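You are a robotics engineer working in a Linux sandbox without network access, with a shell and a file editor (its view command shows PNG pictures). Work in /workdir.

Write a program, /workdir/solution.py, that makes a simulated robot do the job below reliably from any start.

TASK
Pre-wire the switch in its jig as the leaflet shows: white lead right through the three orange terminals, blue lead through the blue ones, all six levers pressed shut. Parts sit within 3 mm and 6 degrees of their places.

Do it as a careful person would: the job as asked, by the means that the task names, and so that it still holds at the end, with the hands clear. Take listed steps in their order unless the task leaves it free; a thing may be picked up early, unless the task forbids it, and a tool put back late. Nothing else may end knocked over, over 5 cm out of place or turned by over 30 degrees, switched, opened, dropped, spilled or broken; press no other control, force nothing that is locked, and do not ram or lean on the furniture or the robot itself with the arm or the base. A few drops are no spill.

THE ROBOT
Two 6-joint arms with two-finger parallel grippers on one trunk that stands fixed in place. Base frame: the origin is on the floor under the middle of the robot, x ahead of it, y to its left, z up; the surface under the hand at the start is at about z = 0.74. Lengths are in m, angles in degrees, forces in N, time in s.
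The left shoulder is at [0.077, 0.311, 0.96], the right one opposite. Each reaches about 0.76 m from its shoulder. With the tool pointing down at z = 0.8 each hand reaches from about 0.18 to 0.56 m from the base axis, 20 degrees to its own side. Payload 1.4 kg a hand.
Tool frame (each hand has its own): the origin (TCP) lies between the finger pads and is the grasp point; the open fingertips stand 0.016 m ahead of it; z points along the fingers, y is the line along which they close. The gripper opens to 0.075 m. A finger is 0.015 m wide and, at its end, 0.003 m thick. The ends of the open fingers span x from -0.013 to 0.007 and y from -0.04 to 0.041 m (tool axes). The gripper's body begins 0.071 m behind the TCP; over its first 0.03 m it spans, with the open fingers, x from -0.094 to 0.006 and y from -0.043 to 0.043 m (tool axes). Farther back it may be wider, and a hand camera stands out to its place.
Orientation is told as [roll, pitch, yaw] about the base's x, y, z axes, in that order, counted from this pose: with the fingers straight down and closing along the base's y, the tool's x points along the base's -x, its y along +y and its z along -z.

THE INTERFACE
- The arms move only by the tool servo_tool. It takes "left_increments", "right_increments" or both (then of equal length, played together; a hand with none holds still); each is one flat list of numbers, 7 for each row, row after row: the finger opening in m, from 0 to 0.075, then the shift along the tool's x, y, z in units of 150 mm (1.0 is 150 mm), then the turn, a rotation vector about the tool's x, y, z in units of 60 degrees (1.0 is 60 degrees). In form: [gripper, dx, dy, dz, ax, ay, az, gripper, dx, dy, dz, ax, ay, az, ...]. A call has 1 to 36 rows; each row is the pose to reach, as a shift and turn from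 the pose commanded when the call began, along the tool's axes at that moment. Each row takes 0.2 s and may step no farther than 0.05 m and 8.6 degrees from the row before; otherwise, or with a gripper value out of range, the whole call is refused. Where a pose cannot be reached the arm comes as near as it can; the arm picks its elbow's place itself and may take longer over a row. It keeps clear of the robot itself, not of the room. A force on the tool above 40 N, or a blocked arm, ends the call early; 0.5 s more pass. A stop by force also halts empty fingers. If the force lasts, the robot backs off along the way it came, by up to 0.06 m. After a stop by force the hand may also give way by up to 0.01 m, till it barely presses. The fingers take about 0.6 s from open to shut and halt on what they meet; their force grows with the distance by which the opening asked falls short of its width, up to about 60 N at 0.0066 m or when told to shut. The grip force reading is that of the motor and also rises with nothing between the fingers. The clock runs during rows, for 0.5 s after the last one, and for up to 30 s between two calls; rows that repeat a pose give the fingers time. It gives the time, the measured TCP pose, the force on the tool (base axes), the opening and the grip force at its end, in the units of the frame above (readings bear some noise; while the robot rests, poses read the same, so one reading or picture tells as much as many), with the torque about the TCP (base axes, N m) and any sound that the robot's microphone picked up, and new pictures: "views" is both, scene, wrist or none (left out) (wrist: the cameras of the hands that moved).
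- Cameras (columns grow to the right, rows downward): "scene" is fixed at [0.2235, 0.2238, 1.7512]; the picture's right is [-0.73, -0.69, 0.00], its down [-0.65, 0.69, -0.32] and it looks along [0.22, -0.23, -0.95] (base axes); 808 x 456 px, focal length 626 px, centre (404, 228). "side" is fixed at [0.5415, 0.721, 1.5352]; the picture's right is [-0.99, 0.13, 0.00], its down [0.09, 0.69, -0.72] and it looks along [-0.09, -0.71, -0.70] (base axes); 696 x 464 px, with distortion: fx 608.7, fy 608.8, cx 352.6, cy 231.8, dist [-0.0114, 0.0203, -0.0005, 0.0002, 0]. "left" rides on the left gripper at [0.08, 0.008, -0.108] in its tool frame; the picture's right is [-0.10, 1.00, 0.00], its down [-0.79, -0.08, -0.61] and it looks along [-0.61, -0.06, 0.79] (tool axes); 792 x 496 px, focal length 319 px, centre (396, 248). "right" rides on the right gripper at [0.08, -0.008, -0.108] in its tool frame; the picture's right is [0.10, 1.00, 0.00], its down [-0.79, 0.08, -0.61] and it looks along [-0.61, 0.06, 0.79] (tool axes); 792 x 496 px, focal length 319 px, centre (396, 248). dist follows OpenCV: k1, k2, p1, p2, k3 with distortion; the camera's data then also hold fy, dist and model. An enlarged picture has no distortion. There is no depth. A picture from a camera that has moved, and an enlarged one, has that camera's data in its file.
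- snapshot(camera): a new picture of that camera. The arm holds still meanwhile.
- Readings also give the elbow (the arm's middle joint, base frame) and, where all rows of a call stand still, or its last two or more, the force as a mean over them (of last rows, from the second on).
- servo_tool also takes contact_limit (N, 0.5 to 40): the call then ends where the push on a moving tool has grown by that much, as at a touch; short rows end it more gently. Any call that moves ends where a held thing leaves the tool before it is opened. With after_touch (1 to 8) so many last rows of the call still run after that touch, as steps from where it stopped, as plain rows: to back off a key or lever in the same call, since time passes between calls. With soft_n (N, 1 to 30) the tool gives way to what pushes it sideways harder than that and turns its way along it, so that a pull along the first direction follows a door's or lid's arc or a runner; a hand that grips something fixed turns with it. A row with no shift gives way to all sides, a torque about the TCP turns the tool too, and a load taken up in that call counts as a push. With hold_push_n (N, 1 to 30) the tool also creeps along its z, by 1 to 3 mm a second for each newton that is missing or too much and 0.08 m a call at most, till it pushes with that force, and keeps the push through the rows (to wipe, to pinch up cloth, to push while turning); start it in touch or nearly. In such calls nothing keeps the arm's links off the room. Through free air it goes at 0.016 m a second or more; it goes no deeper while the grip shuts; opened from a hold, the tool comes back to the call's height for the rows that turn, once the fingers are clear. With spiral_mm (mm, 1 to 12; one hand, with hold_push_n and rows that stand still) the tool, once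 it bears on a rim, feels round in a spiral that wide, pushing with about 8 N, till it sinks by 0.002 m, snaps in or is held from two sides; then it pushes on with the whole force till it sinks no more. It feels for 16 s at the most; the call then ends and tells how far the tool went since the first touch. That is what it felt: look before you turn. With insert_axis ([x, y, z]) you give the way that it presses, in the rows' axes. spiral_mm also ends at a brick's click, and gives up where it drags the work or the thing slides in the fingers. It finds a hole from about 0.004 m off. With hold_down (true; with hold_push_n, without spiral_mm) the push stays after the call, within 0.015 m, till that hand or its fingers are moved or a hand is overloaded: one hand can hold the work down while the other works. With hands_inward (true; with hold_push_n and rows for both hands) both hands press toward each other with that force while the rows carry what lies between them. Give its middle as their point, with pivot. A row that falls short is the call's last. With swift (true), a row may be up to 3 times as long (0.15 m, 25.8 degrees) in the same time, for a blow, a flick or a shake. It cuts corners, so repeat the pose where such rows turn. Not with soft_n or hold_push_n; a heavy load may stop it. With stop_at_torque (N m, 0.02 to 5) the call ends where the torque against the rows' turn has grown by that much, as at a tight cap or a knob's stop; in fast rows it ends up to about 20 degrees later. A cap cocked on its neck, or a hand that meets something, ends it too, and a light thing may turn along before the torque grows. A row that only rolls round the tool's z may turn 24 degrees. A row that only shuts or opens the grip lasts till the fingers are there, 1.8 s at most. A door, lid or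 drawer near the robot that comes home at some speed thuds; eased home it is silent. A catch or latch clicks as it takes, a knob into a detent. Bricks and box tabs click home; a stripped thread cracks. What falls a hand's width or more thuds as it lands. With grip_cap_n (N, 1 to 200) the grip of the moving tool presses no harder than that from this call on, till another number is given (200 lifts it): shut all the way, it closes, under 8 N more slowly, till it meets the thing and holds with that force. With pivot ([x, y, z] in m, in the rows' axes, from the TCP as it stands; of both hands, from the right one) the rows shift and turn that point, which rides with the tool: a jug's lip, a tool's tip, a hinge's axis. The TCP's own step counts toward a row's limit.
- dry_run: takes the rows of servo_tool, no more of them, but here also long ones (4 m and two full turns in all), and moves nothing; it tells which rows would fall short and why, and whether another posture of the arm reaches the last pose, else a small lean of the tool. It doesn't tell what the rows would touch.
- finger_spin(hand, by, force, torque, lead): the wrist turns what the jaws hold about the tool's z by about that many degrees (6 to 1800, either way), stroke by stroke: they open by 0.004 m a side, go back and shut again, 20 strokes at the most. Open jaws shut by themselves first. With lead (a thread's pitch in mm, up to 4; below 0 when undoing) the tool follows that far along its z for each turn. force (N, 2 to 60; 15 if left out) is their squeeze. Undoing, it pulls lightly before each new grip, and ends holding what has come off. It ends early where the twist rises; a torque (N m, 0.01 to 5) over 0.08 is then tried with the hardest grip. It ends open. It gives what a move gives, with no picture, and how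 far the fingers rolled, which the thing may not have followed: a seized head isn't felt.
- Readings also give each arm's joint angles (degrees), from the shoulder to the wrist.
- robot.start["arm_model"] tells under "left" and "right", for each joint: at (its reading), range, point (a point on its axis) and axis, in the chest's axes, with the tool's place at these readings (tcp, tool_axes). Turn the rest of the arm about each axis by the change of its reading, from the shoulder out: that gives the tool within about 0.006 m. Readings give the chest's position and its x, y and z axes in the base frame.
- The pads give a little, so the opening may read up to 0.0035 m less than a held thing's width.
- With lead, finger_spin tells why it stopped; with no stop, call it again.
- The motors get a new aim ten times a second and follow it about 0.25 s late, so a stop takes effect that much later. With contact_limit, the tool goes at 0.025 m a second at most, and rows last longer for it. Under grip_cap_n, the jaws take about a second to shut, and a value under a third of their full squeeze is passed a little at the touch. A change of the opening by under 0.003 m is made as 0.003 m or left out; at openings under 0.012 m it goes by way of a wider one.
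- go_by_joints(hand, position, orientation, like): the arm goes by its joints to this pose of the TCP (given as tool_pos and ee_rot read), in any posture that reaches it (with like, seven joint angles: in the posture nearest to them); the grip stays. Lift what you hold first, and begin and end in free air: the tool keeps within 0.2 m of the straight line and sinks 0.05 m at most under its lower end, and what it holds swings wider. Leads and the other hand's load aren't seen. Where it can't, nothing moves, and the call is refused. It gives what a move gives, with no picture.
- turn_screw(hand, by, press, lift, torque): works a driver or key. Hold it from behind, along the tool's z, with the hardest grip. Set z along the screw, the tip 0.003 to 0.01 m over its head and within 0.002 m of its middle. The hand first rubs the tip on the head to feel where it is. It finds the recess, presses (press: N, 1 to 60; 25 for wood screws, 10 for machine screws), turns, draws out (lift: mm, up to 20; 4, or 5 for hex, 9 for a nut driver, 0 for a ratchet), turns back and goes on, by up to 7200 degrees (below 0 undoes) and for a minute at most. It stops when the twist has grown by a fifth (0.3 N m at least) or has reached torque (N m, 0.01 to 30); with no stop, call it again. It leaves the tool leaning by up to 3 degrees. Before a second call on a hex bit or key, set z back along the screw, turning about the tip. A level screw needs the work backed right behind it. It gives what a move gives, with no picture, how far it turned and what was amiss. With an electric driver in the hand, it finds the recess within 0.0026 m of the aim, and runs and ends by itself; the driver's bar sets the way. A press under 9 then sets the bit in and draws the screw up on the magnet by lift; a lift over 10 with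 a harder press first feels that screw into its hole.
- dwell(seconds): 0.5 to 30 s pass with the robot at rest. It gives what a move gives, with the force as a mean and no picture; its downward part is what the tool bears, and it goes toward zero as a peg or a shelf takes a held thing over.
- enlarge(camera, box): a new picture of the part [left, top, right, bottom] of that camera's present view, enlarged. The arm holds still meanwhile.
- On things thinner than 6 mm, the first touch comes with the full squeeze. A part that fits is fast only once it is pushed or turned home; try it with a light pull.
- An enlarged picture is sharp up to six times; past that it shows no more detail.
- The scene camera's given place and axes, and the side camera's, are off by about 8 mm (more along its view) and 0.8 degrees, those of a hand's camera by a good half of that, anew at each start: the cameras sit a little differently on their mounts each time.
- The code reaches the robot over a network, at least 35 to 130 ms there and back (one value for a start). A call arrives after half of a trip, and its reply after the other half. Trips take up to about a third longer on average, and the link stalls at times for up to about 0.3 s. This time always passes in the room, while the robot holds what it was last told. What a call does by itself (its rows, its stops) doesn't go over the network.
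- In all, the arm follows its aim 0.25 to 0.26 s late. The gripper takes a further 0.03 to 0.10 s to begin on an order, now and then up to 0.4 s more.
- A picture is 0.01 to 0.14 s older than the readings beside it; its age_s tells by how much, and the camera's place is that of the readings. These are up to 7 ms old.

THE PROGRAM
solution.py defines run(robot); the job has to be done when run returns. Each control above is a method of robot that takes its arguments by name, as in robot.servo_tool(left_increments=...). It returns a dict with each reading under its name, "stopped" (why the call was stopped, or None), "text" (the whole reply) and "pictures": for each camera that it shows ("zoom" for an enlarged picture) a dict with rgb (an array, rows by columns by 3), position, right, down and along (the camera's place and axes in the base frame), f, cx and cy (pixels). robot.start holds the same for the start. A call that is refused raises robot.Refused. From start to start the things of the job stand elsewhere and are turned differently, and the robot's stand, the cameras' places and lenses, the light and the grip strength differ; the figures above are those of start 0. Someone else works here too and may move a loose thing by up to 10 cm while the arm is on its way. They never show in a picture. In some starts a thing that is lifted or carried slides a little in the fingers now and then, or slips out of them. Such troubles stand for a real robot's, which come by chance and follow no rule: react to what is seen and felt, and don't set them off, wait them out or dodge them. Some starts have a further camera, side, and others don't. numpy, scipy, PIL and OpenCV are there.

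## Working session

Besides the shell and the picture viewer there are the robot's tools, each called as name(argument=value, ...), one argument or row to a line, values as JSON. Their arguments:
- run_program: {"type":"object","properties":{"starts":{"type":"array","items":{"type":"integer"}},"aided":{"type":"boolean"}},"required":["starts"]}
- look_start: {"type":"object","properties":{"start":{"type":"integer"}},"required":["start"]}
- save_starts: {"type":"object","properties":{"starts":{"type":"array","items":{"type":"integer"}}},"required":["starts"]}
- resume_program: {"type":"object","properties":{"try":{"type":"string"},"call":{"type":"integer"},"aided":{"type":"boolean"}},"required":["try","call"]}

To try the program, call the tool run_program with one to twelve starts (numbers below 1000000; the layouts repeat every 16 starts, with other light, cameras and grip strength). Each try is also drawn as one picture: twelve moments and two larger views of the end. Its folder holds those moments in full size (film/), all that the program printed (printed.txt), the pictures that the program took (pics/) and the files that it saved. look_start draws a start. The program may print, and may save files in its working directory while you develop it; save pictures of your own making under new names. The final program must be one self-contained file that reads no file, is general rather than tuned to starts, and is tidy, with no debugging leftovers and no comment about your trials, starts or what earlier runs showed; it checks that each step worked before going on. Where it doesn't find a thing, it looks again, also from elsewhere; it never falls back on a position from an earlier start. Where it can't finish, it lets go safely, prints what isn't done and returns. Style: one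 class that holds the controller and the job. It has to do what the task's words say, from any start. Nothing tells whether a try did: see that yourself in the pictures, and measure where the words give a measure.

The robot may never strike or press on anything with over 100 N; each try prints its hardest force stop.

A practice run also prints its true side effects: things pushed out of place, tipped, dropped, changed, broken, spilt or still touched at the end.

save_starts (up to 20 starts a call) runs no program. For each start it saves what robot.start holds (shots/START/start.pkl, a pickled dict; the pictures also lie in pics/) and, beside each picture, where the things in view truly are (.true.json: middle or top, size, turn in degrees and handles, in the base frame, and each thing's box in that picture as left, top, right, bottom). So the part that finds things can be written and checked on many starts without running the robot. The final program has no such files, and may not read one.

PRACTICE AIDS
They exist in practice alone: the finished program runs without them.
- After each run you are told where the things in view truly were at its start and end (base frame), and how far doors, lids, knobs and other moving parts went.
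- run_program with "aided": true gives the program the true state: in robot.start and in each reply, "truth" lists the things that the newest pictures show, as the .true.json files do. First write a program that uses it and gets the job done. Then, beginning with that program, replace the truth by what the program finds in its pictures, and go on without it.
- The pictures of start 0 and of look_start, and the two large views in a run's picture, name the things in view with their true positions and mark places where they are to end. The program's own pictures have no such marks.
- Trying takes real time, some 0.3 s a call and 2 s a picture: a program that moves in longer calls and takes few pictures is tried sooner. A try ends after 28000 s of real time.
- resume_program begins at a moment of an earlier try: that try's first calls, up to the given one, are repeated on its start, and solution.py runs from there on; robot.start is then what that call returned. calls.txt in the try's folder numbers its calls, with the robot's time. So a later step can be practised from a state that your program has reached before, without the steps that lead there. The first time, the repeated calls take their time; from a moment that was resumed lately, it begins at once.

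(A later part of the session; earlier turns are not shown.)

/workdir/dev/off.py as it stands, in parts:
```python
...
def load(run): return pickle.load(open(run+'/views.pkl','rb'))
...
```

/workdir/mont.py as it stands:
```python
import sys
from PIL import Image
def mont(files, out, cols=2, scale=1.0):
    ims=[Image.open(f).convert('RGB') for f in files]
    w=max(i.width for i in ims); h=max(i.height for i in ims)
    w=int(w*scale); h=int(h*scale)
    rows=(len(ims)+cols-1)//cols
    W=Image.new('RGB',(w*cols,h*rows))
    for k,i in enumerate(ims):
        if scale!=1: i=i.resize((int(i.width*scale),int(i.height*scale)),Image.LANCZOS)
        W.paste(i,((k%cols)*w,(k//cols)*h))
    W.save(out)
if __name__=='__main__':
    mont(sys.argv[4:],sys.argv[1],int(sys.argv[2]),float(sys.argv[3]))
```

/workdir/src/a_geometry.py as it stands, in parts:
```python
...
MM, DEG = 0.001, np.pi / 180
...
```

run_program(
  starts=[107,109,111,112,113,114],
  aided=true,
)

```text
start 107: the program ran to its end; ended at 521 s after 300 calls; force stops 0; side effects: none; picture: runs/038_start107/film.png
truly, at the start (base frame, m): lever-terminal switch middle [0.395, 0.198, 0.754], turned 13.0 degrees; white bridge lead middle [0.452, -0.19, 0.765], turned -90.0 degrees; blue bridge lead middle [0.408, -0.19, 0.765], turned -90.0 degrees; third blue terminal lever middle [0.378, 0.184, 0.776], turned to 60.0 degrees (shut 0.0, open 60.0); third orange terminal lever middle [0.374, 0.203, 0.776], turned to 60.0 degrees (shut 0.0, open 60.0); second blue terminal lever middle [0.397, 0.188, 0.776], turned to 60.0 degrees (shut 0.0, open 60.0); second orange terminal lever middle [0.393, 0.207, 0.776], turned to 60.0 degrees (shut 0.0, open 60.0); first blue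 terminal lever middle [0.416, 0.193, 0.776], turned to 60.0 degrees (shut 0.0, open 60.0); first orange terminal lever middle [0.412, 0.211, 0.776], turned to 60.0 degrees (shut 0.0, open 60.0); cream switch module middle [0.42, 0.28, 0.757], turned -90.0 degrees; white socket module middle [0.42, 0.335, 0.757], turned -90.0 degrees; white pigtail middle [0.512, 0.318, 0.788], turned -90.0 degrees; yellow pigtail middle [0.548, 0.286, 0.788], turned -90.0 degrees; brown pigtail middle [0.512, 0.352, 0.788], turned -90.0 degrees; black pigtail middle [0.548, 0.318, 0.788], turned -90.0 degrees; grey bell push module middle [0.42, 0.39, 0.757], turned -90.0 degrees
truly, at the end (base frame, m): lever-terminal switch middle [0.476, 0.0, 0.772], turned -90.0 degrees; white bridge lead middle [0.486, -0.03, 0.781], turned -90.0 degrees; blue bridge lead middle [0.464, -0.03, 0.781], turned -91.0 degrees; grey bell push module middle [0.42, 0.39, 0.757], turned -90.0 degrees; white socket module middle [0.42, 0.335, 0.757], turned -90.0 degrees; cream switch module middle [0.42, 0.28, 0.757], turned -90.0 degrees; red pigtail middle [0.511, 0.384, 0.788], turned -90.0 degrees; brown pigtail middle [0.512, 0.352, 0.788], turned -90.0 degrees; white pigtail middle [0.512, 0.318, 0.788], turned -90.0 degrees; blue pigtail middle [0.547, 0.383, 0.788], turned -90.0 degrees; green pigtail middle [0.547, 0.35, 0.788], turned -90.0 degrees; black pigtail middle [0.548, 0.318, 0.788], turned -90.0 degrees; white face plate middle [0.44, 0.705, 0.757], turned -90.0 degrees; first blue terminal lever middle [0.462, -0.019, 0.787], turned to 0.0 degrees (shut 0.0, open 60.0); yellow pigtail middle [0.548, 0.286, 0.788], turned -90.0 degrees; second blue terminal lever middle [0.462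, 0.001, 0.787], turned to 0.0 degrees (shut 0.0, open 60.0)
truly, parts that move: third blue terminal lever turns from 0 (shut) to 60 (open) degrees: 60 at the start, 0 to 60 on the way, 0 at the end; third orange terminal lever turns from 0 (shut) to 60 (open) degrees: 60 at the start, 0 to 60 on the way, -0 at the end; second blue terminal lever turns from 0 (shut) to 60 (open) degrees: 60 at the start, 0 to 60 on the way, 0 at the end; second orange terminal lever turns from 0 (shut) to 60 (open) degrees: 60 at the start, 0 to 60 on the way, -0 at the end; first blue terminal lever turns from 0 (shut) to 60 (open) degrees: 60 at the start, 0 to 60 on the way, 0 at the end; first orange terminal lever turns from 0 (shut) to 60 (open) degrees: 60 at the start, 0 to 60 on the way, -0 at the end
Mishap: staged
Mishap: staged
Mishap: staged

start 109: the program ran to its end; ended at 586 s after 344 calls; force stops 0; side effects: none; picture: runs/038_start109/film.png
truly, at the start (base frame, m): lever-terminal switch middle [0.453, 0.077, 0.754], turned -141.0 degrees; white bridge lead middle [0.502, -0.24, 0.765], turned -90.0 degrees; blue bridge lead middle [0.458, -0.24, 0.765], turned -90.0 degrees; grey bell push module middle [0.47, 0.34, 0.757], turned -90.0 degrees; white socket module middle [0.47, 0.285, 0.757], turned -90.0 degrees; cream switch module middle [0.47, 0.23, 0.757], turned -90.0 degrees; red pigtail middle [0.561, 0.334, 0.788], turned -90.0 degrees; brown pigtail middle [0.562, 0.302, 0.788], turned -90.0 degrees; white pigtail middle [0.562, 0.268, 0.788], turned -90.0 degrees; blue pigtail middle [0.597, 0.333, 0.788], turned -90.0 degrees; green pigtail middle [0.597, 0.3, 0.788], turned -90.0 degrees; white face plate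 middle [0.49, 0.655, 0.757], turned -90.0 degrees; black pigtail middle [0.598, 0.268, 0.788], turned -90.0 degrees; yellow pigtail middle [0.598, 0.236, 0.788], turned -90.0 degrees; first orange terminal lever middle [0.443, 0.057, 0.776], turned to 60.0 degrees (shut 0.0, open 60.0); third blue terminal lever middle [0.462, 0.097, 0.776], turned to 60.0 degrees (shut 0.0, open 60.0)
truly, at the end (base frame, m): lever-terminal switch middle [0.526, -0.05, 0.772], turned -90.0 degrees; white bridge lead middle [0.537, -0.081, 0.781], turned -89.0 degrees; blue bridge lead middle [0.514, -0.081, 0.781], turned -90.0 degrees; grey bell push module middle [0.47, 0.34, 0.757], turned -90.0 degrees; white socket module middle [0.47, 0.285, 0.757], turned -90.0 degrees; first blue terminal lever middle [0.512, -0.07, 0.787], turned to 0.0 degrees (shut 0.0, open 60.0); cream switch module middle [0.47, 0.23, 0.757], turned -90.0 degrees; white face plate middle [0.49, 0.655, 0.757], turned -90.0 degrees; red pigtail middle [0.561, 0.334, 0.788], turned -90.0 degrees; second blue terminal lever middle [0.512, -0.05, 0.787], turned to 0.0 degrees (shut 0.0, open 60.0); first orange terminal lever middle [0.539, -0.07, 0.787], turned to -0.0 degrees (shut 0.0, open 60.0); brown pigtail middle [0.562, 0.302, 0.788], turned -90.0 degrees; third blue terminal lever middle [0.512, -0.031, 0.787], turned to 0.0 degrees (shut 0.0, open 60.0); second orange terminal lever middle [0.539, -0.05, 0.787], turned to -0.0 degrees (shut 0.0, open 60.0); white pigtail middle [0.562, 0.268, 0.788], turned -90.0 degrees; blue pigtail middle [0.597, 0.333, 0.788], turned -90.0 degrees
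truly, parts that move: first orange terminal lever turns from 0 (shut) to 60 (open) degrees: 60 at the start, 0 to 60 on the way, -0 at the end; third blue terminal lever turns from 0 (shut) to 60 (open) degrees: 60 at the start, 0 to 60 on the way, 0 at the end; first blue terminal lever turns from 0 (shut) to 60 (open) degrees: 60 at the start, 0 to 60 on the way, 0 at the end; second orange terminal lever turns from 0 (shut) to 60 (open) degrees: 60 at the start, 0 to 60 on the way, -0 at the end; second blue terminal lever turns from 0 (shut) to 60 (open) degrees: 60 at the start, 0 to 60 on the way, 0 at the end; third orange terminal lever turns from 0 (shut) to 60 (open) degrees: 60 at the start, 0 to 60 on the way, -0 at the end
Mishap: staged
Mishap: staged
Mishap: staged

start 111: the program ran to its end; ended at 710 s after 390 calls; force stops 0; side effects: none; picture: runs/038_start111/film.png
truly, at the start (base frame, m): lever-terminal switch middle [0.505, 0.173, 0.754], turned -124.0 degrees; white bridge lead middle [0.502, -0.19, 0.765], turned -90.0 degrees; blue bridge lead middle [0.458, -0.19, 0.765], turned -90.0 degrees; grey bell push module middle [0.47, 0.39, 0.757], turned -90.0 degrees; white socket module middle [0.47, 0.335, 0.757], turned -90.0 degrees; cream switch module middle [0.47, 0.28, 0.757], turned -90.0 degrees; red pigtail middle [0.561, 0.384, 0.788], turned -90.0 degrees; brown pigtail middle [0.562, 0.352, 0.788], turned -90.0 degrees; white pigtail middle [0.562, 0.318, 0.788], turned -90.0 degrees; blue pigtail middle [0.597, 0.383, 0.788], turned -90.0 degrees; green pigtail middle [0.597, 0.35, 0.788], turned -90.0 degrees; third blue terminal lever middle [0.509, 0.195, 0.776], turned to 60.0 degrees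 (shut 0.0, open 60.0); black pigtail middle [0.598, 0.318, 0.788], turned -90.0 degrees; second blue terminal lever middle [0.498, 0.179, 0.776], turned to 60.0 degrees (shut 0.0, open 60.0); first blue terminal lever middle [0.487, 0.163, 0.776], turned to 60.0 degrees (shut 0.0, open 60.0); yellow pigtail middle [0.598, 0.286, 0.788], turned -90.0 degrees
truly, at the end (base frame, m): lever-terminal switch middle [0.524, 0.001, 0.772], turned -90.0 degrees; white bridge lead middle [0.535, -0.03, 0.781], turned -91.0 degrees; blue bridge lead middle [0.513, -0.03, 0.781], turned -91.0 degrees; grey bell push module middle [0.47, 0.39, 0.757], turned -90.0 degrees; white socket module middle [0.47, 0.335, 0.757], turned -90.0 degrees; cream switch module middle [0.47, 0.28, 0.757], turned -90.0 degrees; red pigtail middle [0.561, 0.384, 0.788], turned -90.0 degrees; brown pigtail middle [0.562, 0.352, 0.788], turned -90.0 degrees; white pigtail middle [0.562, 0.318, 0.788], turned -90.0 degrees; blue pigtail middle [0.597, 0.383, 0.788], turned -90.0 degrees; first blue terminal lever middle [0.511, -0.019, 0.787], turned to 0.0 degrees (shut 0.0, open 60.0); white face plate middle [0.49, 0.705, 0.757], turned -90.0 degrees; green pigtail middle [0.597, 0.35, 0.788], turned -90.0 degrees; second blue terminal lever middle [0.511, 0.001, 0.787], turned to 0.1 degrees (shut 0.0, open 60.0); black pigtail middle [0.598, 0.318, 0.788], turned -90.0 degrees; first orange terminal lever middle [0.538, -0.019, 0.787], turned to -0.0 degrees (shut 0.0, open 60.0)
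truly, parts that move: third blue terminal lever turns from 0 (shut) to 60 (open) degrees: 60 at the start, 0 to 60 on the way, 0.4 at the end; second blue terminal lever turns from 0 (shut) to 60 (open) degrees: 60 at the start, 0 to 60 on the way, 0.1 at the end; first blue terminal lever turns from 0 (shut) to 60 (open) degrees: 60 at the start, 0 to 60 on the way, 0 at the end; first orange terminal lever turns from 0 (shut) to 60 (open) degrees: 60 at the start, 0 to 60 on the way, -0 at the end; second orange terminal lever turns from 0 (shut) to 60 (open) degrees: 60 at the start, 0 to 60 on the way, -0 at the end; third orange terminal lever turns from 0 (shut) to 60 (open) degrees: 60 at the start, 0 to 60 on the way, 0 at the end
Mishap: staged
Mishap: staged
Mishap: staged
Mishap: the fingers got no hold of the blue

start 112: the program ran to its end; ended at 559 s after 327 calls; force stops 0; side effects: none; picture: runs/038_start112/film.png
truly, at the start (base frame, m): lever-terminal switch middle [0.519, 0.211, 0.754], turned 152.0 degrees; white bridge lead middle [0.452, -0.14, 0.765], turned -90.0 degrees; blue bridge lead middle [0.408, -0.14, 0.765], turned -90.0 degrees; grey bell push module middle [0.42, 0.44, 0.757], turned -90.0 degrees; white socket module middle [0.42, 0.385, 0.757], turned -90.0 degrees; cream switch module middle [0.42, 0.33, 0.757], turned -90.0 degrees; red pigtail middle [0.511, 0.434, 0.788], turned -90.0 degrees; brown pigtail middle [0.512, 0.402, 0.788], turned -90.0 degrees; white pigtail middle [0.512, 0.368, 0.788], turned -90.0 degrees; blue pigtail middle [0.547, 0.433, 0.788], turned -90.0 degrees; green pigtail middle [0.547, 0.4, 0.788], turned -90.0 degrees; black pigtail middle [0.548, 0.368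, 0.788], turned -90.0 degrees; yellow pigtail middle [0.548, 0.336, 0.788], turned -90.0 degrees; first blue terminal lever middle [0.506, 0.229, 0.776], turned to 60.0 degrees (shut 0.0, open 60.0); first orange terminal lever middle [0.498, 0.212, 0.776], turned to 60.0 degrees (shut 0.0, open 60.0); white face plate middle [0.44, 0.755, 0.757], turned -90.0 degrees
truly, at the end (base frame, m): lever-terminal switch middle [0.475, 0.05, 0.772], turned -91.0 degrees; white bridge lead middle [0.485, 0.02, 0.781], turned -91.0 degrees; blue bridge lead middle [0.463, 0.02, 0.781], turned -92.0 degrees; grey bell push module middle [0.42, 0.44, 0.757], turned -90.0 degrees; white socket module middle [0.42, 0.385, 0.757], turned -90.0 degrees; cream switch module middle [0.42, 0.33, 0.757], turned -90.0 degrees; red pigtail middle [0.511, 0.434, 0.788], turned -90.0 degrees; brown pigtail middle [0.512, 0.402, 0.788], turned -90.0 degrees; white pigtail middle [0.512, 0.368, 0.788], turned -90.0 degrees; blue pigtail middle [0.547, 0.433, 0.788], turned -90.0 degrees; green pigtail middle [0.547, 0.4, 0.788], turned -90.0 degrees; black pigtail middle [0.548, 0.368, 0.788], turned -90.0 degrees; yellow pigtail middle [0.548, 0.336, 0.788], turned -90.0 degrees; first blue terminal lever middle [0.461, 0.031, 0.787], turned to 0.0 degrees (shut 0.0, open 60.0); white face plate middle [0.44, 0.755, 0.757], turned -90.0 degrees; first orange terminal lever middle [0.488, 0.031, 0.787], turned to -0.0 degrees (shut 0.0, open 60.0)
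truly, parts that move: first blue terminal lever turns from 0 (shut) to 60 (open) degrees: 60 at the start, 0 to 60 on the way, 0 at the end; first orange terminal lever turns from 0 (shut) to 60 (open) degrees: 60 at the start, 0 to 60 on the way, -0 at the end; second orange terminal lever turns from 0 (shut) to 60 (open) degrees: 60 at the start, 0 to 60 on the way, -0 at the end; third orange terminal lever turns from 0 (shut) to 60 (open) degrees: 60 at the start, 0 to 60 on the way, -0 at the end; second blue terminal lever turns from 0 (shut) to 60 (open) degrees: 60 at the start, 0 to 60 on the way, 0.1 at the end; third blue terminal lever turns from 0 (shut) to 60 (open) degrees: 60 at the start, 0 to 60 on the way, 0 at the end
Mishap: staged
Mishap: staged

start 113: the program ran to its end; ended at 132 s after 138 calls; force stops 0; side effects: none; picture: runs/038_start113/film.png
truly, at the start (base frame, m): lever-terminal switch middle [0.557, 0.097, 0.754], turned -2.0 degrees; white bridge lead middle [0.452, -0.24, 0.765], turned -90.0 degrees; blue bridge lead middle [0.408, -0.24, 0.765], turned -90.0 degrees; grey bell push module middle [0.42, 0.34, 0.757], turned -90.0 degrees; white socket module middle [0.42, 0.285, 0.757], turned -90.0 degrees; red pigtail middle [0.511, 0.334, 0.788], turned -90.0 degrees; brown pigtail middle [0.512, 0.302, 0.788], turned -90.0 degrees; cream switch module middle [0.42, 0.23, 0.757], turned -90.0 degrees; white pigtail middle [0.512, 0.268, 0.788], turned -90.0 degrees; blue pigtail middle [0.547, 0.333, 0.788], turned -90.0 degrees; green pigtail middle [0.547, 0.3, 0.788], turned -90.0 degrees; black pigtail middle [0.548, 0.268, 0.788], turned -90.0 degrees; white face plate middle [0.44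, 0.655, 0.757], turned -90.0 degrees; yellow pigtail middle [0.548, 0.236, 0.788], turned -90.0 degrees; third blue terminal lever middle [0.537, 0.088, 0.776], turned to 60.0 degrees (shut 0.0, open 60.0); second blue terminal lever middle [0.556, 0.087, 0.776], turned to 60.0 degrees (shut 0.0, open 60.0)
truly, at the end (base frame, m): lever-terminal switch middle [0.566, 0.025, 0.76], turned -177.0 degrees; white bridge lead middle [0.452, -0.24, 0.765], turned -90.0 degrees; blue bridge lead middle [0.408, -0.24, 0.765], turned -90.0 degrees; grey bell push module middle [0.42, 0.34, 0.757], turned -90.0 degrees; white socket module middle [0.42, 0.285, 0.757], turned -90.0 degrees; red pigtail middle [0.511, 0.334, 0.788], turned -90.0 degrees; white face plate middle [0.44, 0.655, 0.757], turned -90.0 degrees; cream switch module middle [0.42, 0.23, 0.757], turned -90.0 degrees; brown pigtail middle [0.512, 0.302, 0.788], turned -90.0 degrees; blue pigtail middle [0.547, 0.333, 0.788], turned -90.0 degrees; white pigtail middle [0.512, 0.268, 0.788], turned -90.0 degrees; green pigtail middle [0.547, 0.3, 0.788], turned -90.0 degrees; black pigtail middle [0.548, 0.268, 0.788], turned -90.0 degrees; yellow pigtail middle [0.548, 0.236, 0.788], turned -90.0 degrees
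truly, parts that move: third blue terminal lever turns from 0 (shut) to 60 (open) degrees: 60 at the start, 60 to 60 on the way, 60 at the end; second blue terminal lever turns from 0 (shut) to 60 (open) degrees: 60 at the start, 60 to 60 on the way, 60 at the end; third orange terminal lever turns from 0 (shut) to 60 (open) degrees: 60 at the start, 60 to 60 on the way, 60 at the end; second orange terminal lever turns from 0 (shut) to 60 (open) degrees: 60 at the start, 60 to 60 on the way, 60 at the end; first blue terminal lever turns from 0 (shut) to 60 (open) degrees: 60 at the start, 60 to 60 on the way, 60 at the end; first orange terminal lever turns from 0 (shut) to 60 (open) degrees: 60 at the start, 59.8 to 60 on the way, 59.8 at the end
Mishap: staged
Mishap: the switch is out of reach
Mishap: the switch is out of reach
Mishap: the switch is out of reach
Mishap: the switch is out of reach
Mishap: the switch is out of reach
Mishap: the switch is out of reach
Mishap: the switch is out of reach
Mishap: the switch is out of reach
Mishap: the switch is out of reach
Mishap: the switch is out of reach
Mishap: the switch is out of reach
Mishap: the switch is out of reach
Mishap: the switch is out of reach
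Mishap: the switch is out of reach
Mishap: the switch is out of reach
Mishap: the switch is out of reach
Mishap: the switch is out of reach
Mishap: the switch is out of reach
Mishap: the switch is out of reach
Mishap: the switch is out of reach
Mishap: the switch is out of reach
Mishap: the switch is out of reach
Mishap: the switch is out of reach
Not done: seat the switch in the jig
Not done: thread the white lead
Not done: shut the levers on the white lead
Not done: thread the blue lead
Not done: shut the levers on the blue lead

start 114: the program ran to its end; ended at 753 s after 431 calls; force stops 1, the hardest at 41 N; side effects: none; picture: runs/038_start114/film.png
truly, at the start (base frame, m): lever-terminal switch middle [0.438, 0.061, 0.754], turned 129.0 degrees; white bridge lead middle [0.452, -0.29, 0.765], turned -90.0 degrees; blue bridge lead middle [0.408, -0.29, 0.765], turned -90.0 degrees; grey bell push module middle [0.42, 0.29, 0.757], turned -90.0 degrees; white socket module middle [0.42, 0.235, 0.757], turned -90.0 degrees; red pigtail middle [0.511, 0.284, 0.788], turned -90.0 degrees; cream switch module middle [0.42, 0.18, 0.757], turned -90.0 degrees; blue pigtail middle [0.547, 0.283, 0.788], turned -90.0 degrees; white face plate middle [0.44, 0.605, 0.757], turned -90.0 degrees; first blue terminal lever middle [0.433, 0.082, 0.776], turned to 60.0 degrees (shut 0.0, open 60.0); first orange terminal lever middle [0.418, 0.071, 0.776], turned to 60.0 degrees (shut 0.0, open 60.0); second blue terminal lever middle [0.445, 0.067, 0.776], turned to 60.0 degrees (shut 0.0, open 60.0); second orange terminal lever middle [0.431, 0.055, 0.776], turned to 60.0 degrees (shut 0.0, open 60.0); third blue terminal lever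 middle [0.458, 0.052, 0.776], turned to 60.0 degrees (shut 0.0, open 60.0); third orange terminal lever middle [0.443, 0.04, 0.776], turned to 60.0 degrees (shut 0.0, open 60.0)
truly, at the end (base frame, m): lever-terminal switch middle [0.475, -0.101, 0.772], turned -90.0 degrees; white bridge lead middle [0.485, -0.131, 0.781], turned -91.0 degrees; blue bridge lead middle [0.463, -0.131, 0.781], turned -91.0 degrees; first blue terminal lever middle [0.461, -0.12, 0.787], turned to 0.0 degrees (shut 0.0, open 60.0); grey bell push module middle [0.42, 0.29, 0.757], turned -90.0 degrees; white face plate middle [0.44, 0.605, 0.757], turned -90.0 degrees; second blue terminal lever middle [0.461, -0.101, 0.787], turned to 0.0 degrees (shut 0.0, open 60.0); first orange terminal lever middle [0.489, -0.12, 0.787], turned to -0.0 degrees (shut 0.0, open 60.0); third blue terminal lever middle [0.461, -0.081, 0.787], turned to 0.0 degrees (shut 0.0, open 60.0); second orange terminal lever middle [0.489, -0.101, 0.787], turned to -0.0 degrees (shut 0.0, open 60.0); white socket module middle [0.42, 0.235, 0.757], turned -90.0 degrees; third orange terminal lever middle [0.489, -0.081, 0.787], turned to -0.0 degrees (shut 0.0, open 60.0); red pigtail middle [0.511, 0.284, 0.788], turned -90.0 degrees; brown pigtail middle [0.512, 0.252, 0.788], turned -90.0 degrees; cream switch module middle [0.42, 0.18, 0.757], turned -90.0 degrees; blue pigtail middle [0.547, 0.283, 0.788], turned -90.0 degrees
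truly, parts that move: first blue terminal lever turns from 0 (shut) to 60 (open) degrees: 60 at the start, 0 to 60 on the way, 0 at the end; first orange terminal lever turns from 0 (shut) to 60 (open) degrees: 60 at the start, 0 to 60 on the way, -0 at the end; second blue terminal lever turns from 0 (shut) to 60 (open) degrees: 60 at the start, 0 to 60 on the way, 0 at the end; second orange terminal lever turns from 0 (shut) to 60 (open) degrees: 60 at the start, 0 to 60 on the way, -0 at the end; third blue terminal lever turns from 0 (shut) to 60 (open) degrees: 60 at the start, 0 to 60 on the way, 0 at the end; third orange terminal lever turns from 0 (shut) to 60 (open) degrees: 60 at the start, 0 to 60 on the way, -0 at the end
Mishap: staged
Mishap: staged
Mishap: the white is not where it was put
Mishap: stopped in row 11 (right hand): the force on the tool passed its limit at 41 N (the readings are from after the stop); the commanded pose is now the measured one
Mishap: staged
```

```bash
cd /workdir && awk '/STAGED drop/{f=1} f{print; n++} n>12{exit}' runs/038_start113/dbg.txt | cut -c1-170; echo; awk '/STAGED drop white/{f=1} f{print} /force on the tool/{exit}' runs/038_start114/dbg.txt | grep -av "LEVERS\|scene camera switch\|scene camera blue\|REPLY" | cut -c1-170 | head -40
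```

```text
  53.8 STAGED drop switch [499.46  -7.1  789.21]
  58.2 MISHAP staged
  58.2 STEP take_stock 
  66.5 FIND switch [ 0.5  -0.01  0.79]
  66.5 v19 scene camera switch OK share 0.91 n 405 inn [ -0.16   4.63 -16.12  -0.14 -11.02  -4.67] sig [30.79 30.8  21.04 10.   10.   10.02] chi 1.4
  73.0 v20 left camera switch OK share 0.88 n 271 inn [ 2.51 -0.33  2.88 -0.09 -0.68 -0.36] sig [5.66 5.11 8.04 0.62 0.77 0.78] chi 1.2
  83.8 v21 right camera switch OK share 0.87 n 314 inn [ 0.36 -1.45  1.18 -0.5   0.06 -0.11] sig [3.2  3.56 4.36 0.53 0.59 0.52] chi 1.0
  89.0 TELL switch [568.19  23.61 760.92] yaw -176.9 truth ([0.566, 0.025, 0.76], -177.0, 12)
  89.0 v22 scene camera white OK share 0.82 n 204 inn [-1.53 -0.85  2.69 -0.01  0.09  0.11] sig [21.36 11.44 38.67  0.22  0.7   0.27] chi 0.6
  89.0 v23 scene camera blue OK share 0.80 n 198 inn [-2.21 -1.05  4.    0.    0.06  0.08] sig [21.32  9.65 38.7   0.22  0.7   0.25] chi 0.5
  89.0 STEP seat_switch 
  89.0 MISHAP the switch is out of reach
  89.0 STEP take_stock 

 176.4 STAGED drop white [ 487.13 -182.08  780.98]
 182.5 MISHAP staged
 182.5 STEP take_stock 
 195.7 FIND white [ 0.49 -0.18  0.79]
 195.7 v48 scene camera white FAIL share 0.17 n 19 inn [ 0.69  0.04  0.17 -0.    0.    0.28] sig [3.04 0.73 6.98 0.22 1.51 1.51] chi 0.3
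 195.7 v48 scene camera white FAIL share 0.33 n 56 inn [-0.03  0.   -0.01  0.    0.05  0.9 ] sig [3.06 0.74 6.98 0.22 1.51 1.51] chi 0.6
 195.7 v48 scene camera white OK share 0.62 n 122 inn [ 0.78  0.27  0.03 -0.    0.03  1.02] sig [3.08 0.75 6.98 0.22 1.51 1.51] chi 0.8
 195.7 SLIDE white 29.5 
 195.7 v48 scene camera white OK share 0.83 n 208 inn [-0.05  0.08 -0.5  -0.   -0.    0.08] sig [2.38 0.54 7.02 0.22 1.8  1.05] chi 0.5
 195.7 v49 scene camera white OK share 0.91 n 159 inn [-2.17 -0.94 -9.57  0.   -0.26 -0.95] sig [31.02 30.75 48.68  0.21 10.   10.01] chi 0.2
 201.1 v50 right camera white OK share 0.94 n 225 inn [-1.94  0.38  2.15  0.01 18.01 -1.07] sig [ 3.58  8.05 20.69  0.52  9.73  0.86] chi 1.9
 211.0 v51 left camera white OK share 0.92 n 229 inn [-2.77 -0.92  2.22 -0.02  0.11  0.19] sig [9.02 7.04 8.36 0.55 0.78 0.61] chi 0.5
 217.9 TELL white [ 487.22 -209.92  758.65] yaw -90.1 truth ([0.485, -0.201, 0.759], -90.0, 20) in switch: est [101.95  10.28   0.11] true [102.  11.   1.]
 217.9 STEP thread ('white',)
 217.9 ROUTE white right detour 6.9 took 1.4
 225.5 v54 right camera white OK share 0.89 n 201 inn [-1.63 -1.87  0.67 -0.11  0.07 -0.55] sig [5.4  4.96 7.44 0.65 0.6  4.05] chi 0.5
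 227.5 v55 right camera white OK share 0.83 n 180 inn [-0.16  0.55  0.47  0.01 -0.1   0.01] sig [2.21 1.7  7.09 0.6  0.56 0.24] chi 0.7
 248.1 v56 right camera jig OK share 0.97 n 354 inn [-2.46  4.86  2.28  0.64  0.46 -0.42] sig [3.72 4.43 4.3  0.81 0.55 0.63] chi 1.6
 248.1 v56 right camera white FAIL share 0.00 n 0 inn [-0.  0.  0.  0.  0.  0.] sig [ 9.5   5.07 10.86  0.32  0.79  5.  ] chi 0.0
 248.1 MISHAP the white is not where it was put
 248.1 STEP take_stock 
 249.2 v58 scene camera white FAIL share 0.00 n 0 inn [-0.11  0.02  0.41  0.   -0.    0.13] sig [ 9.07  6.16 45.04  0.19  0.73  5.  ] chi 0.0
 249.2 FIND white [ 0.36 -0.    0.74]
 249.2 v60 scene camera white FAIL share 0.02 n 2 inn [ 0.    0.02 -0.01 -0.    0.    0.04] sig [3.04 0.71 6.92 0.2  1.51 1.51] chi 0.0
 249.2 v60 scene camera white FAIL share 0.02 n 2 inn [ 0.   -0.01 -0.01  0.   -0.   -0.04] sig [3.05 0.72 6.92 0.2  1.51 1.51] chi 0.0
 249.2 v60 scene camera white FAIL share 0.08 n 9 inn [-1.36  0.05 -0.03 -0.   -0.02 -0.03] sig [3.07 0.72 6.92 0.2  1.51 1.51] chi 0.5
 249.2 v61 scene camera white OK share 0.66 n 76 inn [-0.94 -1.29 -1.91 -0.    0.25 -1.73] sig [30.48 31.01 48.68  0.2  10.   10.01] chi 0.2
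 249.2 SLIDE white 69.5 
 249.2 v61 scene camera white FAIL share 0.30 n 55 inn [ 0.31 -0.22 -1.31  0.   -0.12 -0.25] sig [ 3.94  5.95 50.03  0.2   9.97  1.61] chi 0.6
 249.2 v70 scene camera white FAIL share 0.43 n 44 inn [ 0.3  -1.38  1.39 -0.   -0.39 -2.1 ] sig [31.75 31.21 48.68  0.2  10.   10.01] chi 0.2
 264.4 v72 left camera white OK share 0.58 n 131 inn [  6.62   8.24 -11.62  -0.01  -0.87  -0.49] sig [31.6  31.5  22.58  0.59 10.02 10.03] chi 0.6
 267.4 v73 right camera white FAIL share 0.00 n 0 inn [-0.  0.  0.  0.  0.  0.] sig [12.45 14.22 16.22  0.47  6.95  4.76] chi 0.0
 272.8 v74 left camera white FAIL share 0.18 n 46 inn [ 3.1   3.42 -6.35 -0.04  0.23  0.09] sig [10.15 12.57 15.95  0.6   6.94  4.74] chi 0.5
 281.3 v75 right camera white FAIL share 0.00 n 0 inn [-0.  0.  0.  0.  0.  0.] sig [12.54 14.29 16.34  0.53  6.95  4.76] chi 0.0
 289.9 v76 left camera white FAIL share 0.21 n 51 inn [ 3.06  4.54 -7.7  -0.07 -1.15 -0.82] sig [10.74 12.41 16.82  0.77  6.96  4.77] chi 0.5
 301.1 v77 left camera white OK share 0.61 n 134 inn [ 8.62  5.74 -8.32 -0.01 -1.28 -0.93] sig [32.02 31.93 23.24  0.9  10.04 10.05] chi 0.5
 305.3 v78 right camera white FAIL share 0.46 n 87 inn [-1.83 -3.19 -1.15 -0.02  2.78  1.85] sig [12.61 14.29 17.41  0.68  6.74  4.65] chi 0.5
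 312.3 v79 left camera white FAIL share 0.14 n 33 inn [  6.39   6.56 -11.04  -0.01  -2.85  -1.93] sig [10.25 12.71 15.95  0.84  6.7   4.6 ] chi 0.8
 322.7 v80 right camera white FAIL share 0.49 n 116 inn [ 1.29  1.07 -0.98  0.    2.94  2.05] sig [12.42 13.42 16.61  0.81  6.75  4.67] chi 0.6
 330.9 v81 left camera white FAIL share 0.21 n 50 inn [ 4.4   5.04 -8.81 -0.05 -2.01 -1.37] sig [10.87 12.52 16.84  0.98  6.72  4.62] chi 0.6
```

```bash
cd /workdir && awk '$1>331{print} /STEP thread/ && $1>331{exit}' runs/038_start114/dbg.txt | grep -av "LEVERS\|scene camera switch\|scene camera blue" | cut -c1-170 | tail -22; q=runs/038_start114; r=runs/038_start113; python3 mont.py /tmp/m.jpg 2 0.8 $r/v019.jpg $r/v020.jpg $q/v055.jpg $q/v056.jpg $q/v059.jpg $q/v061.jpg
```

```text
 346.6 v83 left camera white OK share 0.99 n 229 inn [-7.66  5.1  -6.52 -0.09 -3.19 -0.22] sig [32.79 32.4  24.01  1.17 10.06 10.08] chi 0.5
 348.2 REPLY ['right hand out of reach, approached as far as the arm can: row 1 (row 1: joint 6 at its end (1 is at the shoulder); short by 0.017 m and 8.0 degrees)']
 351.9 v84 right camera white OK share 1.00 n 91 inn [ -5.81   4.57 -13.55   0.09   2.21   2.28] sig [15.33 13.21 15.12  0.64  3.14  2.5 ] chi 1.2
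 354.8 REPLY ['right hand out of reach, approached as far as the arm can: row 10 (row 10: joint 6 at its end (1 is at the shoulder); short by 0.004 m and 4.0 degrees)', '
 354.8 MISHAP stopped in row 11 (right hand): the force on the tool passed its limit at 41 N (the readings are from after the stop); the commanded pose is now the measure
 354.8 STEP take_stock 
 367.3 v86 scene camera white OK share 1.00 n 247 inn [-4.55  1.11 -0.07  0.    0.05 -0.14] sig [ 5.18  7.26 45.47  0.2   1.15  0.66] chi 1.1
 367.3 STEP thread ('white',)
```

View /tmp/m.jpg

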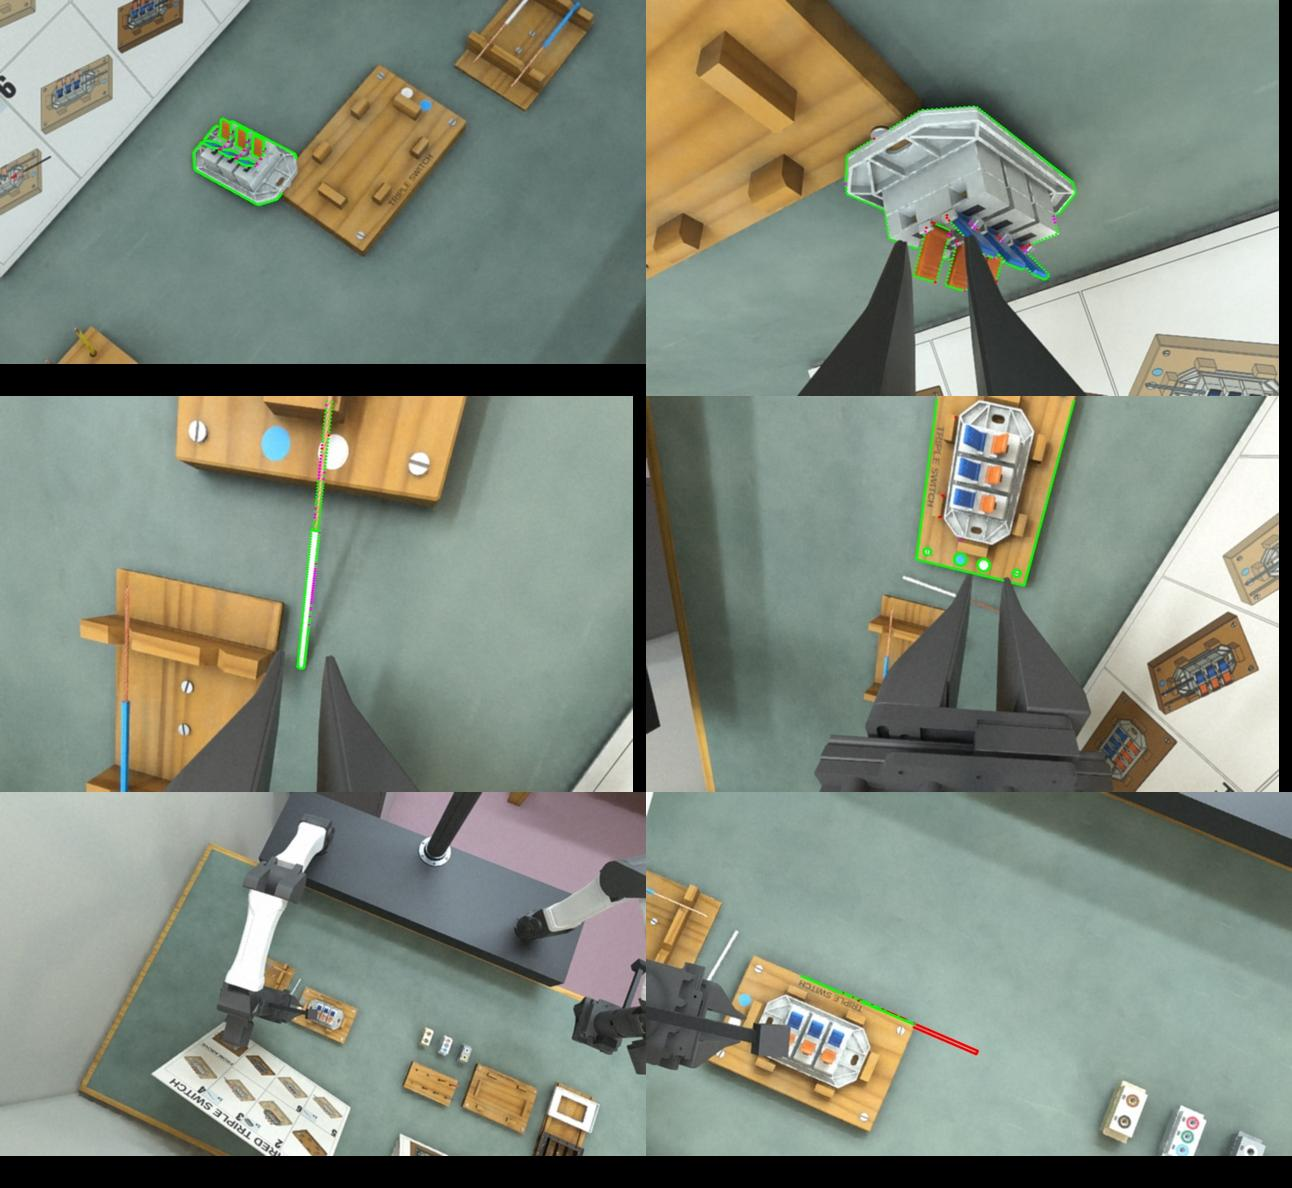

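```bash
cd /workdir && awk '$1>217 && $1<356' runs/038_start114/dbg.txt | grep -a "REPLY" | cut -c1-330 | head -12; cat > /tmp/d.py <<'EOF'
exec(open('/workdir/dev/off.py').read())
for e in load('runs/038_start114'):
    if e['n'] in (51,54,55,56,58,72,73,84): print(e['n'], e['before']['q']['right']/DEG, e['before']['T']['right'][:3,3])
s=pickle.load(open('shots/2/start.pkl','rb')); print(s['arm_model']['right']['range'])
EOF
python3 /tmp/d.py
```

```text
 236.2 REPLY ['right hand out of reach, approached as far as the arm can: row 3 (row 3: joint 4 at its end (1 is at the shoulder); short by 0.007 m and 0.0 degrees)']
 237.0 REPLY ['right hand out of reach, approached as far as the arm can: row 1 (row 1: joint 4 at its end (1 is at the shoulder); short by 0.004 m and 3.0 degrees)']
 237.9 REPLY ['right hand out of reach, approached as far as the arm can: row 1 (row 1: joint 4 at its end (1 is at the shoulder); short by 0.015 m and 7.0 degrees)']
 243.4 REPLY ['right hand out of reach, approached as far as the arm can: row 24 (row 24: joint 6 at its end (1 is at the shoulder); short by 0.005 m and 2.0 degrees)']
 244.2 REPLY ['right hand out of reach, approached as far as the arm can: row 1 (row 1: joint 6 at its end (1 is at the shoulder); short by 0.007 m and 1.0 degrees)']
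 245.3 REPLY ['right hand out of reach, approached as far as the arm can: row 2 (row 2: joint 6 at its end (1 is at the shoulder); short by 0.003 m and 2.0 degrees)']
 248.1 REPLY ['right hand out of reach, approached as far as the arm can: row 5 (row 5: joint 4 at its end (1 is at the shoulder); short by 0.011 m and 4.0 degrees)']
 249.2 REPLY ['right hand out of reach, approached as far as the arm can: row 1 (row 1: joint 4 at its end (1 is at the shoulder); short by 0.019 m and 6.0 degrees)']
 267.4 REPLY ['right hand out of reach, approached as far as the arm can: row 7 (row 7: joint 4, 6 at its end (1 is at the shoulder); short by 0.021 m and 7.0 degrees)']
 268.5 REPLY ['right hand out of reach, approached as far as the arm can: row 1 (row 1: joint 4, 6 at its end (1 is at the shoulder); short by 0.015 m and 7.0 degrees)']
 269.4 REPLY ['right hand out of reach, approached as far as the arm can: row 1 (row 1: joint 4, 6 at its end (1 is at the shoulder); short by 0.016 m and 8.0 degrees)']
 280.4 REPLY ['right hand out of reach, approached as far as the arm can: row 1 (row 1: joint 4, 6 at its end (1 is at the shoulder); short by 0.018 m and 7.0 degrees)']
51 [  3.06  -2.88 114.24  69.96  91.58   0.86] [ 0.27 -0.3   0.95]
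54 [-2.61 64.11 53.56 81.6  75.52 80.15] [ 0.49 -0.25  0.81]
55 [-3.94 68.51 47.33 83.63 75.56 79.77] [ 0.5  -0.26  0.8 ]
56 [ 6.04 58.56 45.89 85.74 72.66 87.56] [ 0.51 -0.17  0.88]
56 [ 6.04 58.56 45.89 85.74 72.66 87.56] [ 0.51 -0.17  0.88]
58 [ 6.49 58.92 45.61 87.2  72.67 85.87] [ 0.5  -0.17  0.88]
72 [ 6.62 59.11 45.26 87.25 72.61 85.63] [ 0.5  -0.17  0.88]
73 [ -6.66  80.97  23.38  86.88  64.71 116.61] [ 0.58 -0.27  0.79]
84 [-3.08 60.53 80.18 61.62 45.01 32.47] [ 0.42 -0.2   0.79]
[[-148.0, 173.0], [-88.0, 118.0], [0.0, 0.0], [2.0, 175.0], [-88.0, 88.0], [2.0, 178.0], [-118.0, 118.0]]
```

```bash
cd /workdir && cat > solution.py <<'EOF'
import numpy as np
def run(robot):
    def show(tag, r):
        print(tag, r['time_s'], r['right_tool_pos'], r['right_ee_rot'], r['right_joint angles'], r['stopped'], [l for l in r['text'].split('\n') if 'reach' in l], [k for k in r if not k.startswith(('left', 'right', 'chest'))])
    show('start', robot.start)
    def turn(angles, z=0): return robot.servo_tool(right_increments=[v for a in angles for v in (0.075, 0, 0, 0, 0, a / 60, 0)])
    for sign in (1, -1):
        r = turn(sign * np.arange(1, 8) * 8.); show('out %d' % sign, r)
        if 'out of reach' in r['text']:
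            show('hold', turn([0, 0, 0]))
            show('back8', turn([-sign * 8.] * 3))
            show('back16', turn([-sign * 8., -sign * 16., -sign * 16.]))
            break
        show('back', turn(-sign * np.arange(1, 8) * 8.))
EOF
```

```text
(no output)
```

run_program(
  starts=[0],
  aided=true,
)

```text
start 0: the program ran to its end; ended at 5 s after 4 calls; force stops 0; side effects: none; picture: runs/039_start0/film.png
truly, at the start (base frame, m): lever-terminal switch middle [0.519, 0.211, 0.754], turned 152.0 degrees; white bridge lead middle [0.452, -0.14, 0.765], turned -90.0 degrees; blue bridge lead middle [0.408, -0.14, 0.765], turned -90.0 degrees; grey bell push module middle [0.42, 0.44, 0.757], turned -90.0 degrees; white socket module middle [0.42, 0.385, 0.757], turned -90.0 degrees; cream switch module middle [0.42, 0.33, 0.757], turned -90.0 degrees; red pigtail middle [0.511, 0.434, 0.788], turned -90.0 degrees; brown pigtail middle [0.511, 0.402, 0.788], turned -90.0 degrees; white pigtail middle [0.512, 0.368, 0.788], turned -90.0 degrees; blue pigtail middle [0.547, 0.434, 0.788], turned -90.0 degrees; green pigtail middle [0.547, 0.4, 0.788], turned -90.0 degrees; black pigtail middle [0.548, 0.368, 0.788], turned -90.0 degrees; yellow pigtail middle [0.548, 0.336, 0.788], turned -90.0 degrees; first blue terminal lever middle [0.506, 0.229, 0.776], turned to 60.0 degrees (shut 0.0, open 60.0); first orange terminal lever middle [0.498, 0.212, 0.776], turned to 60.0 degrees (shut 0.0, open 60.0); white face plate middle [0.44, 0.755, 0.757], turned -90.0 degrees
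truly, at the end (base frame, m): lever-terminal switch middle [0.519, 0.211, 0.754], turned 152.0 degrees; white bridge lead middle [0.452, -0.14, 0.765], turned -90.0 degrees; blue bridge lead middle [0.408, -0.14, 0.765], turned -90.0 degrees; grey bell push module middle [0.42, 0.44, 0.757], turned -90.0 degrees; white socket module middle [0.42, 0.385, 0.757], turned -90.0 degrees; cream switch module middle [0.42, 0.33, 0.757], turned -90.0 degrees; red pigtail middle [0.511, 0.434, 0.788], turned -90.0 degrees; brown pigtail middle [0.511, 0.402, 0.788], turned -90.0 degrees; white pigtail middle [0.512, 0.368, 0.788], turned -90.0 degrees; blue pigtail middle [0.547, 0.434, 0.788], turned -90.0 degrees; green pigtail middle [0.547, 0.4, 0.788], turned -90.0 degrees; black pigtail middle [0.548, 0.368, 0.788], turned -90.0 degrees; yellow pigtail middle [0.548, 0.336, 0.788], turned -90.0 degrees; first blue terminal lever middle [0.506, 0.229, 0.776], turned to 60.0 degrees (shut 0.0, open 60.0); first orange terminal lever middle [0.498, 0.212, 0.776], turned to 60.0 degrees (shut 0.0, open 60.0); white face plate middle [0.44, 0.755, 0.757], turned -90.0 degrees
truly, parts that move: first blue terminal lever turns from 0 (shut) to 60 (open) degrees: 60 at the start, 60 to 60 on the way, 60 at the end; first orange terminal lever turns from 0 (shut) to 60 (open) degrees: 60 at the start, 60 to 60 on the way, 60 at the end
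start 0.0 [0.3054, -0.1312, 0.9651] [0.7, -0.1, 0.6] [30.0, 13.5, 0.0, 92.9, 73.3, 89.4, 29.5] None [] ['stopped', 'text', 'time_s', 'truth', 'pictures', 'arm_model']
out 1 1.2 [0.3144, -0.1265, 0.9593] [1.6, 12.6, 0.8] [27.0, 26.1, 0.0, 80.5, 84.0, 83.1, 25.8] None ['right hand out of reach, approached as far as the arm can: row 3 (row 3: joint 4 at its end (1 is at the shoulder); short by 0.001 m and 8.0 degrees)'] ['stopped', 'text', 'time_s', 'truth', 'pictures']
hold 2.5 [0.3144, -0.126, 0.9596] [1.8, 12.6, 0.9] [27.0, 26.1, 0.0, 80.4, 84.0, 82.9, 25.6] None [] ['stopped', 'text', 'time_s', 'truth', 'pictures']
back8 3.7 [0.3052, -0.1324, 0.9626] [0.9, 9.5, 0.7] [27.7, 21.2, 0.0, 85.6, 81.3, 84.9, 26.7] None [] ['stopped', 'text', 'time_s', 'truth', 'pictures']
back16 4.9 [0.3038, -0.1329, 0.9635] [0.6, -6.0, 0.7] [31.5, 8.3, 0.0, 98.7, 67.5, 92.5, 30.6] None [] ['stopped', 'text', 'time_s', 'truth', 'pictures']
```

```bash
cd /workdir && cat > solution.py <<'EOF'
import numpy as np
def run(robot):
    def show(tag, r):
        print(tag, r['time_s'], r['right_tool_pos'], r['right_ee_rot'], r['right_joint angles'], r['stopped'], [l for l in r['text'].split('\n') if not l.startswith(('left', 'right_', 'chest', 'time'))])
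    def turn(angles): return robot.servo_tool(right_increments=[v for a in angles for v in (0.075, a / 100, a / 100, 0, 0, a / 60, a / 60)])
    s = robot.start
    turn([-5, -10, -15, -15]); show('R1', turn([5, 10, 15, 15, 15]))
    show('out', turn([5, 10, 15, 20, 25, 30, 35, 40, 45]))
    show('joints', robot.go_by_joints(hand='right', position=s['right_tool_pos'], orientation=s['right_ee_rot'], like=s['right_joint angles']))
    turn([-5, -10, -15, -15]); r = turn([5, 10, 15, 15, 15]); show('R2', r)
    show('same', robot.go_by_joints(hand='right', position=r['right_tool_pos'], orientation=r['right_ee_rot'], like=r['right_joint angles']))
    turn([-5, -10, -15, -15]); show('R3', turn([5, 10, 15, 15, 15]))
EOF
```

```text
(no output)
```

run_program(
  starts=[0],
  aided=true,
)

```text
start 0: the program ran to its end; ended at 14 s after 9 calls; force stops 0; side effects: none; picture: runs/040_start0/film.png
truly, at the start (base frame, m): lever-terminal switch middle [0.519, 0.211, 0.754], turned 152.0 degrees; white bridge lead middle [0.452, -0.14, 0.765], turned -90.0 degrees; blue bridge lead middle [0.408, -0.14, 0.765], turned -90.0 degrees; grey bell push module middle [0.42, 0.44, 0.757], turned -90.0 degrees; white socket module middle [0.42, 0.385, 0.757], turned -90.0 degrees; cream switch module middle [0.42, 0.33, 0.757], turned -90.0 degrees; red pigtail middle [0.511, 0.434, 0.788], turned -90.0 degrees; brown pigtail middle [0.511, 0.402, 0.788], turned -90.0 degrees; white pigtail middle [0.512, 0.368, 0.788], turned -90.0 degrees; blue pigtail middle [0.547, 0.434, 0.788], turned -90.0 degrees; green pigtail middle [0.547, 0.4, 0.788], turned -90.0 degrees; black pigtail middle [0.548, 0.368, 0.788], turned -90.0 degrees; yellow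 pigtail middle [0.548, 0.336, 0.788], turned -90.0 degrees; first blue terminal lever middle [0.506, 0.229, 0.776], turned to 60.0 degrees (shut 0.0, open 60.0); first orange terminal lever middle [0.498, 0.212, 0.776], turned to 60.0 degrees (shut 0.0, open 60.0); white face plate middle [0.44, 0.755, 0.757], turned -90.0 degrees
truly, at the end (base frame, m): lever-terminal switch middle [0.519, 0.211, 0.754], turned 152.0 degrees; white bridge lead middle [0.452, -0.14, 0.765], turned -90.0 degrees; blue bridge lead middle [0.408, -0.14, 0.765], turned -90.0 degrees; grey bell push module middle [0.42, 0.44, 0.757], turned -90.0 degrees; white socket module middle [0.42, 0.385, 0.757], turned -90.0 degrees; cream switch module middle [0.42, 0.33, 0.757], turned -90.0 degrees; red pigtail middle [0.511, 0.434, 0.788], turned -90.0 degrees; brown pigtail middle [0.511, 0.402, 0.788], turned -90.0 degrees; white pigtail middle [0.512, 0.368, 0.788], turned -90.0 degrees; blue pigtail middle [0.547, 0.434, 0.788], turned -90.0 degrees; green pigtail middle [0.547, 0.4, 0.788], turned -90.0 degrees; black pigtail middle [0.548, 0.368, 0.788], turned -90.0 degrees; yellow pigtail middle [0.548, 0.336, 0.788], turned -90.0 degrees; first blue terminal lever middle [0.506, 0.229, 0.776], turned to 60.0 degrees (shut 0.0, open 60.0); first orange terminal lever middle [0.498, 0.212, 0.776], turned to 60.0 degrees (shut 0.0, open 60.0); white face plate middle [0.44, 0.755, 0.757], turned -90.0 degrees
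truly, parts that move: first blue terminal lever turns from 0 (shut) to 60 (open) degrees: 60 at the start, 60 to 60 on the way, 60 at the end; first orange terminal lever turns from 0 (shut) to 60 (open) degrees: 60 at the start, 60 to 60 on the way, 60 at the end
R1 3.1 [0.2982, -0.1396, 0.9573] [0.4, -0.8, 1.7] [29.8, 11.0, 0.0, 97.6, 70.6, 90.0, 28.1] None ["right joints allow a turn about the tool's z of: [90.0, -150.0]"]
out 5.5 [0.242, -0.0684, 0.9527] [-12.7, 37.5, -46.6] [28.0, 25.2, 0.0, 96.4, 83.9, 59.1, 63.0] None ["right joints allow a turn about the tool's z of: [20.0, -20.0]"]
joints 6.5 [0.2901, -0.1246, 0.9655] [2.3, 5.3, -4.9] [29.6, 14.0, 0.0, 93.3, 75.7, 85.1, 34.4] None []
R2 9.6 [0.301, -0.1402, 0.9583] [0.3, -0.9, 1.2] [29.5, 11.2, 0.0, 97.0, 70.8, 90.2, 28.3] None ["right joints allow a turn about the tool's z of: [90.0, -150.0]"]
same 10.5 [0.3014, -0.1404, 0.9587] [0.3, -1.0, 1.1] [29.5, 11.2, 0.0, 96.9, 70.8, 90.3, 28.3] None []
R3 13.6 [0.2956, -0.1491, 0.9512] [-0.2, -1.6, 1.9] [29.0, 9.2, 0.0, 100.9, 68.5, 90.9, 27.1] None ["right joints allow a turn about the tool's z of: [90.0, -150.0]"]
```

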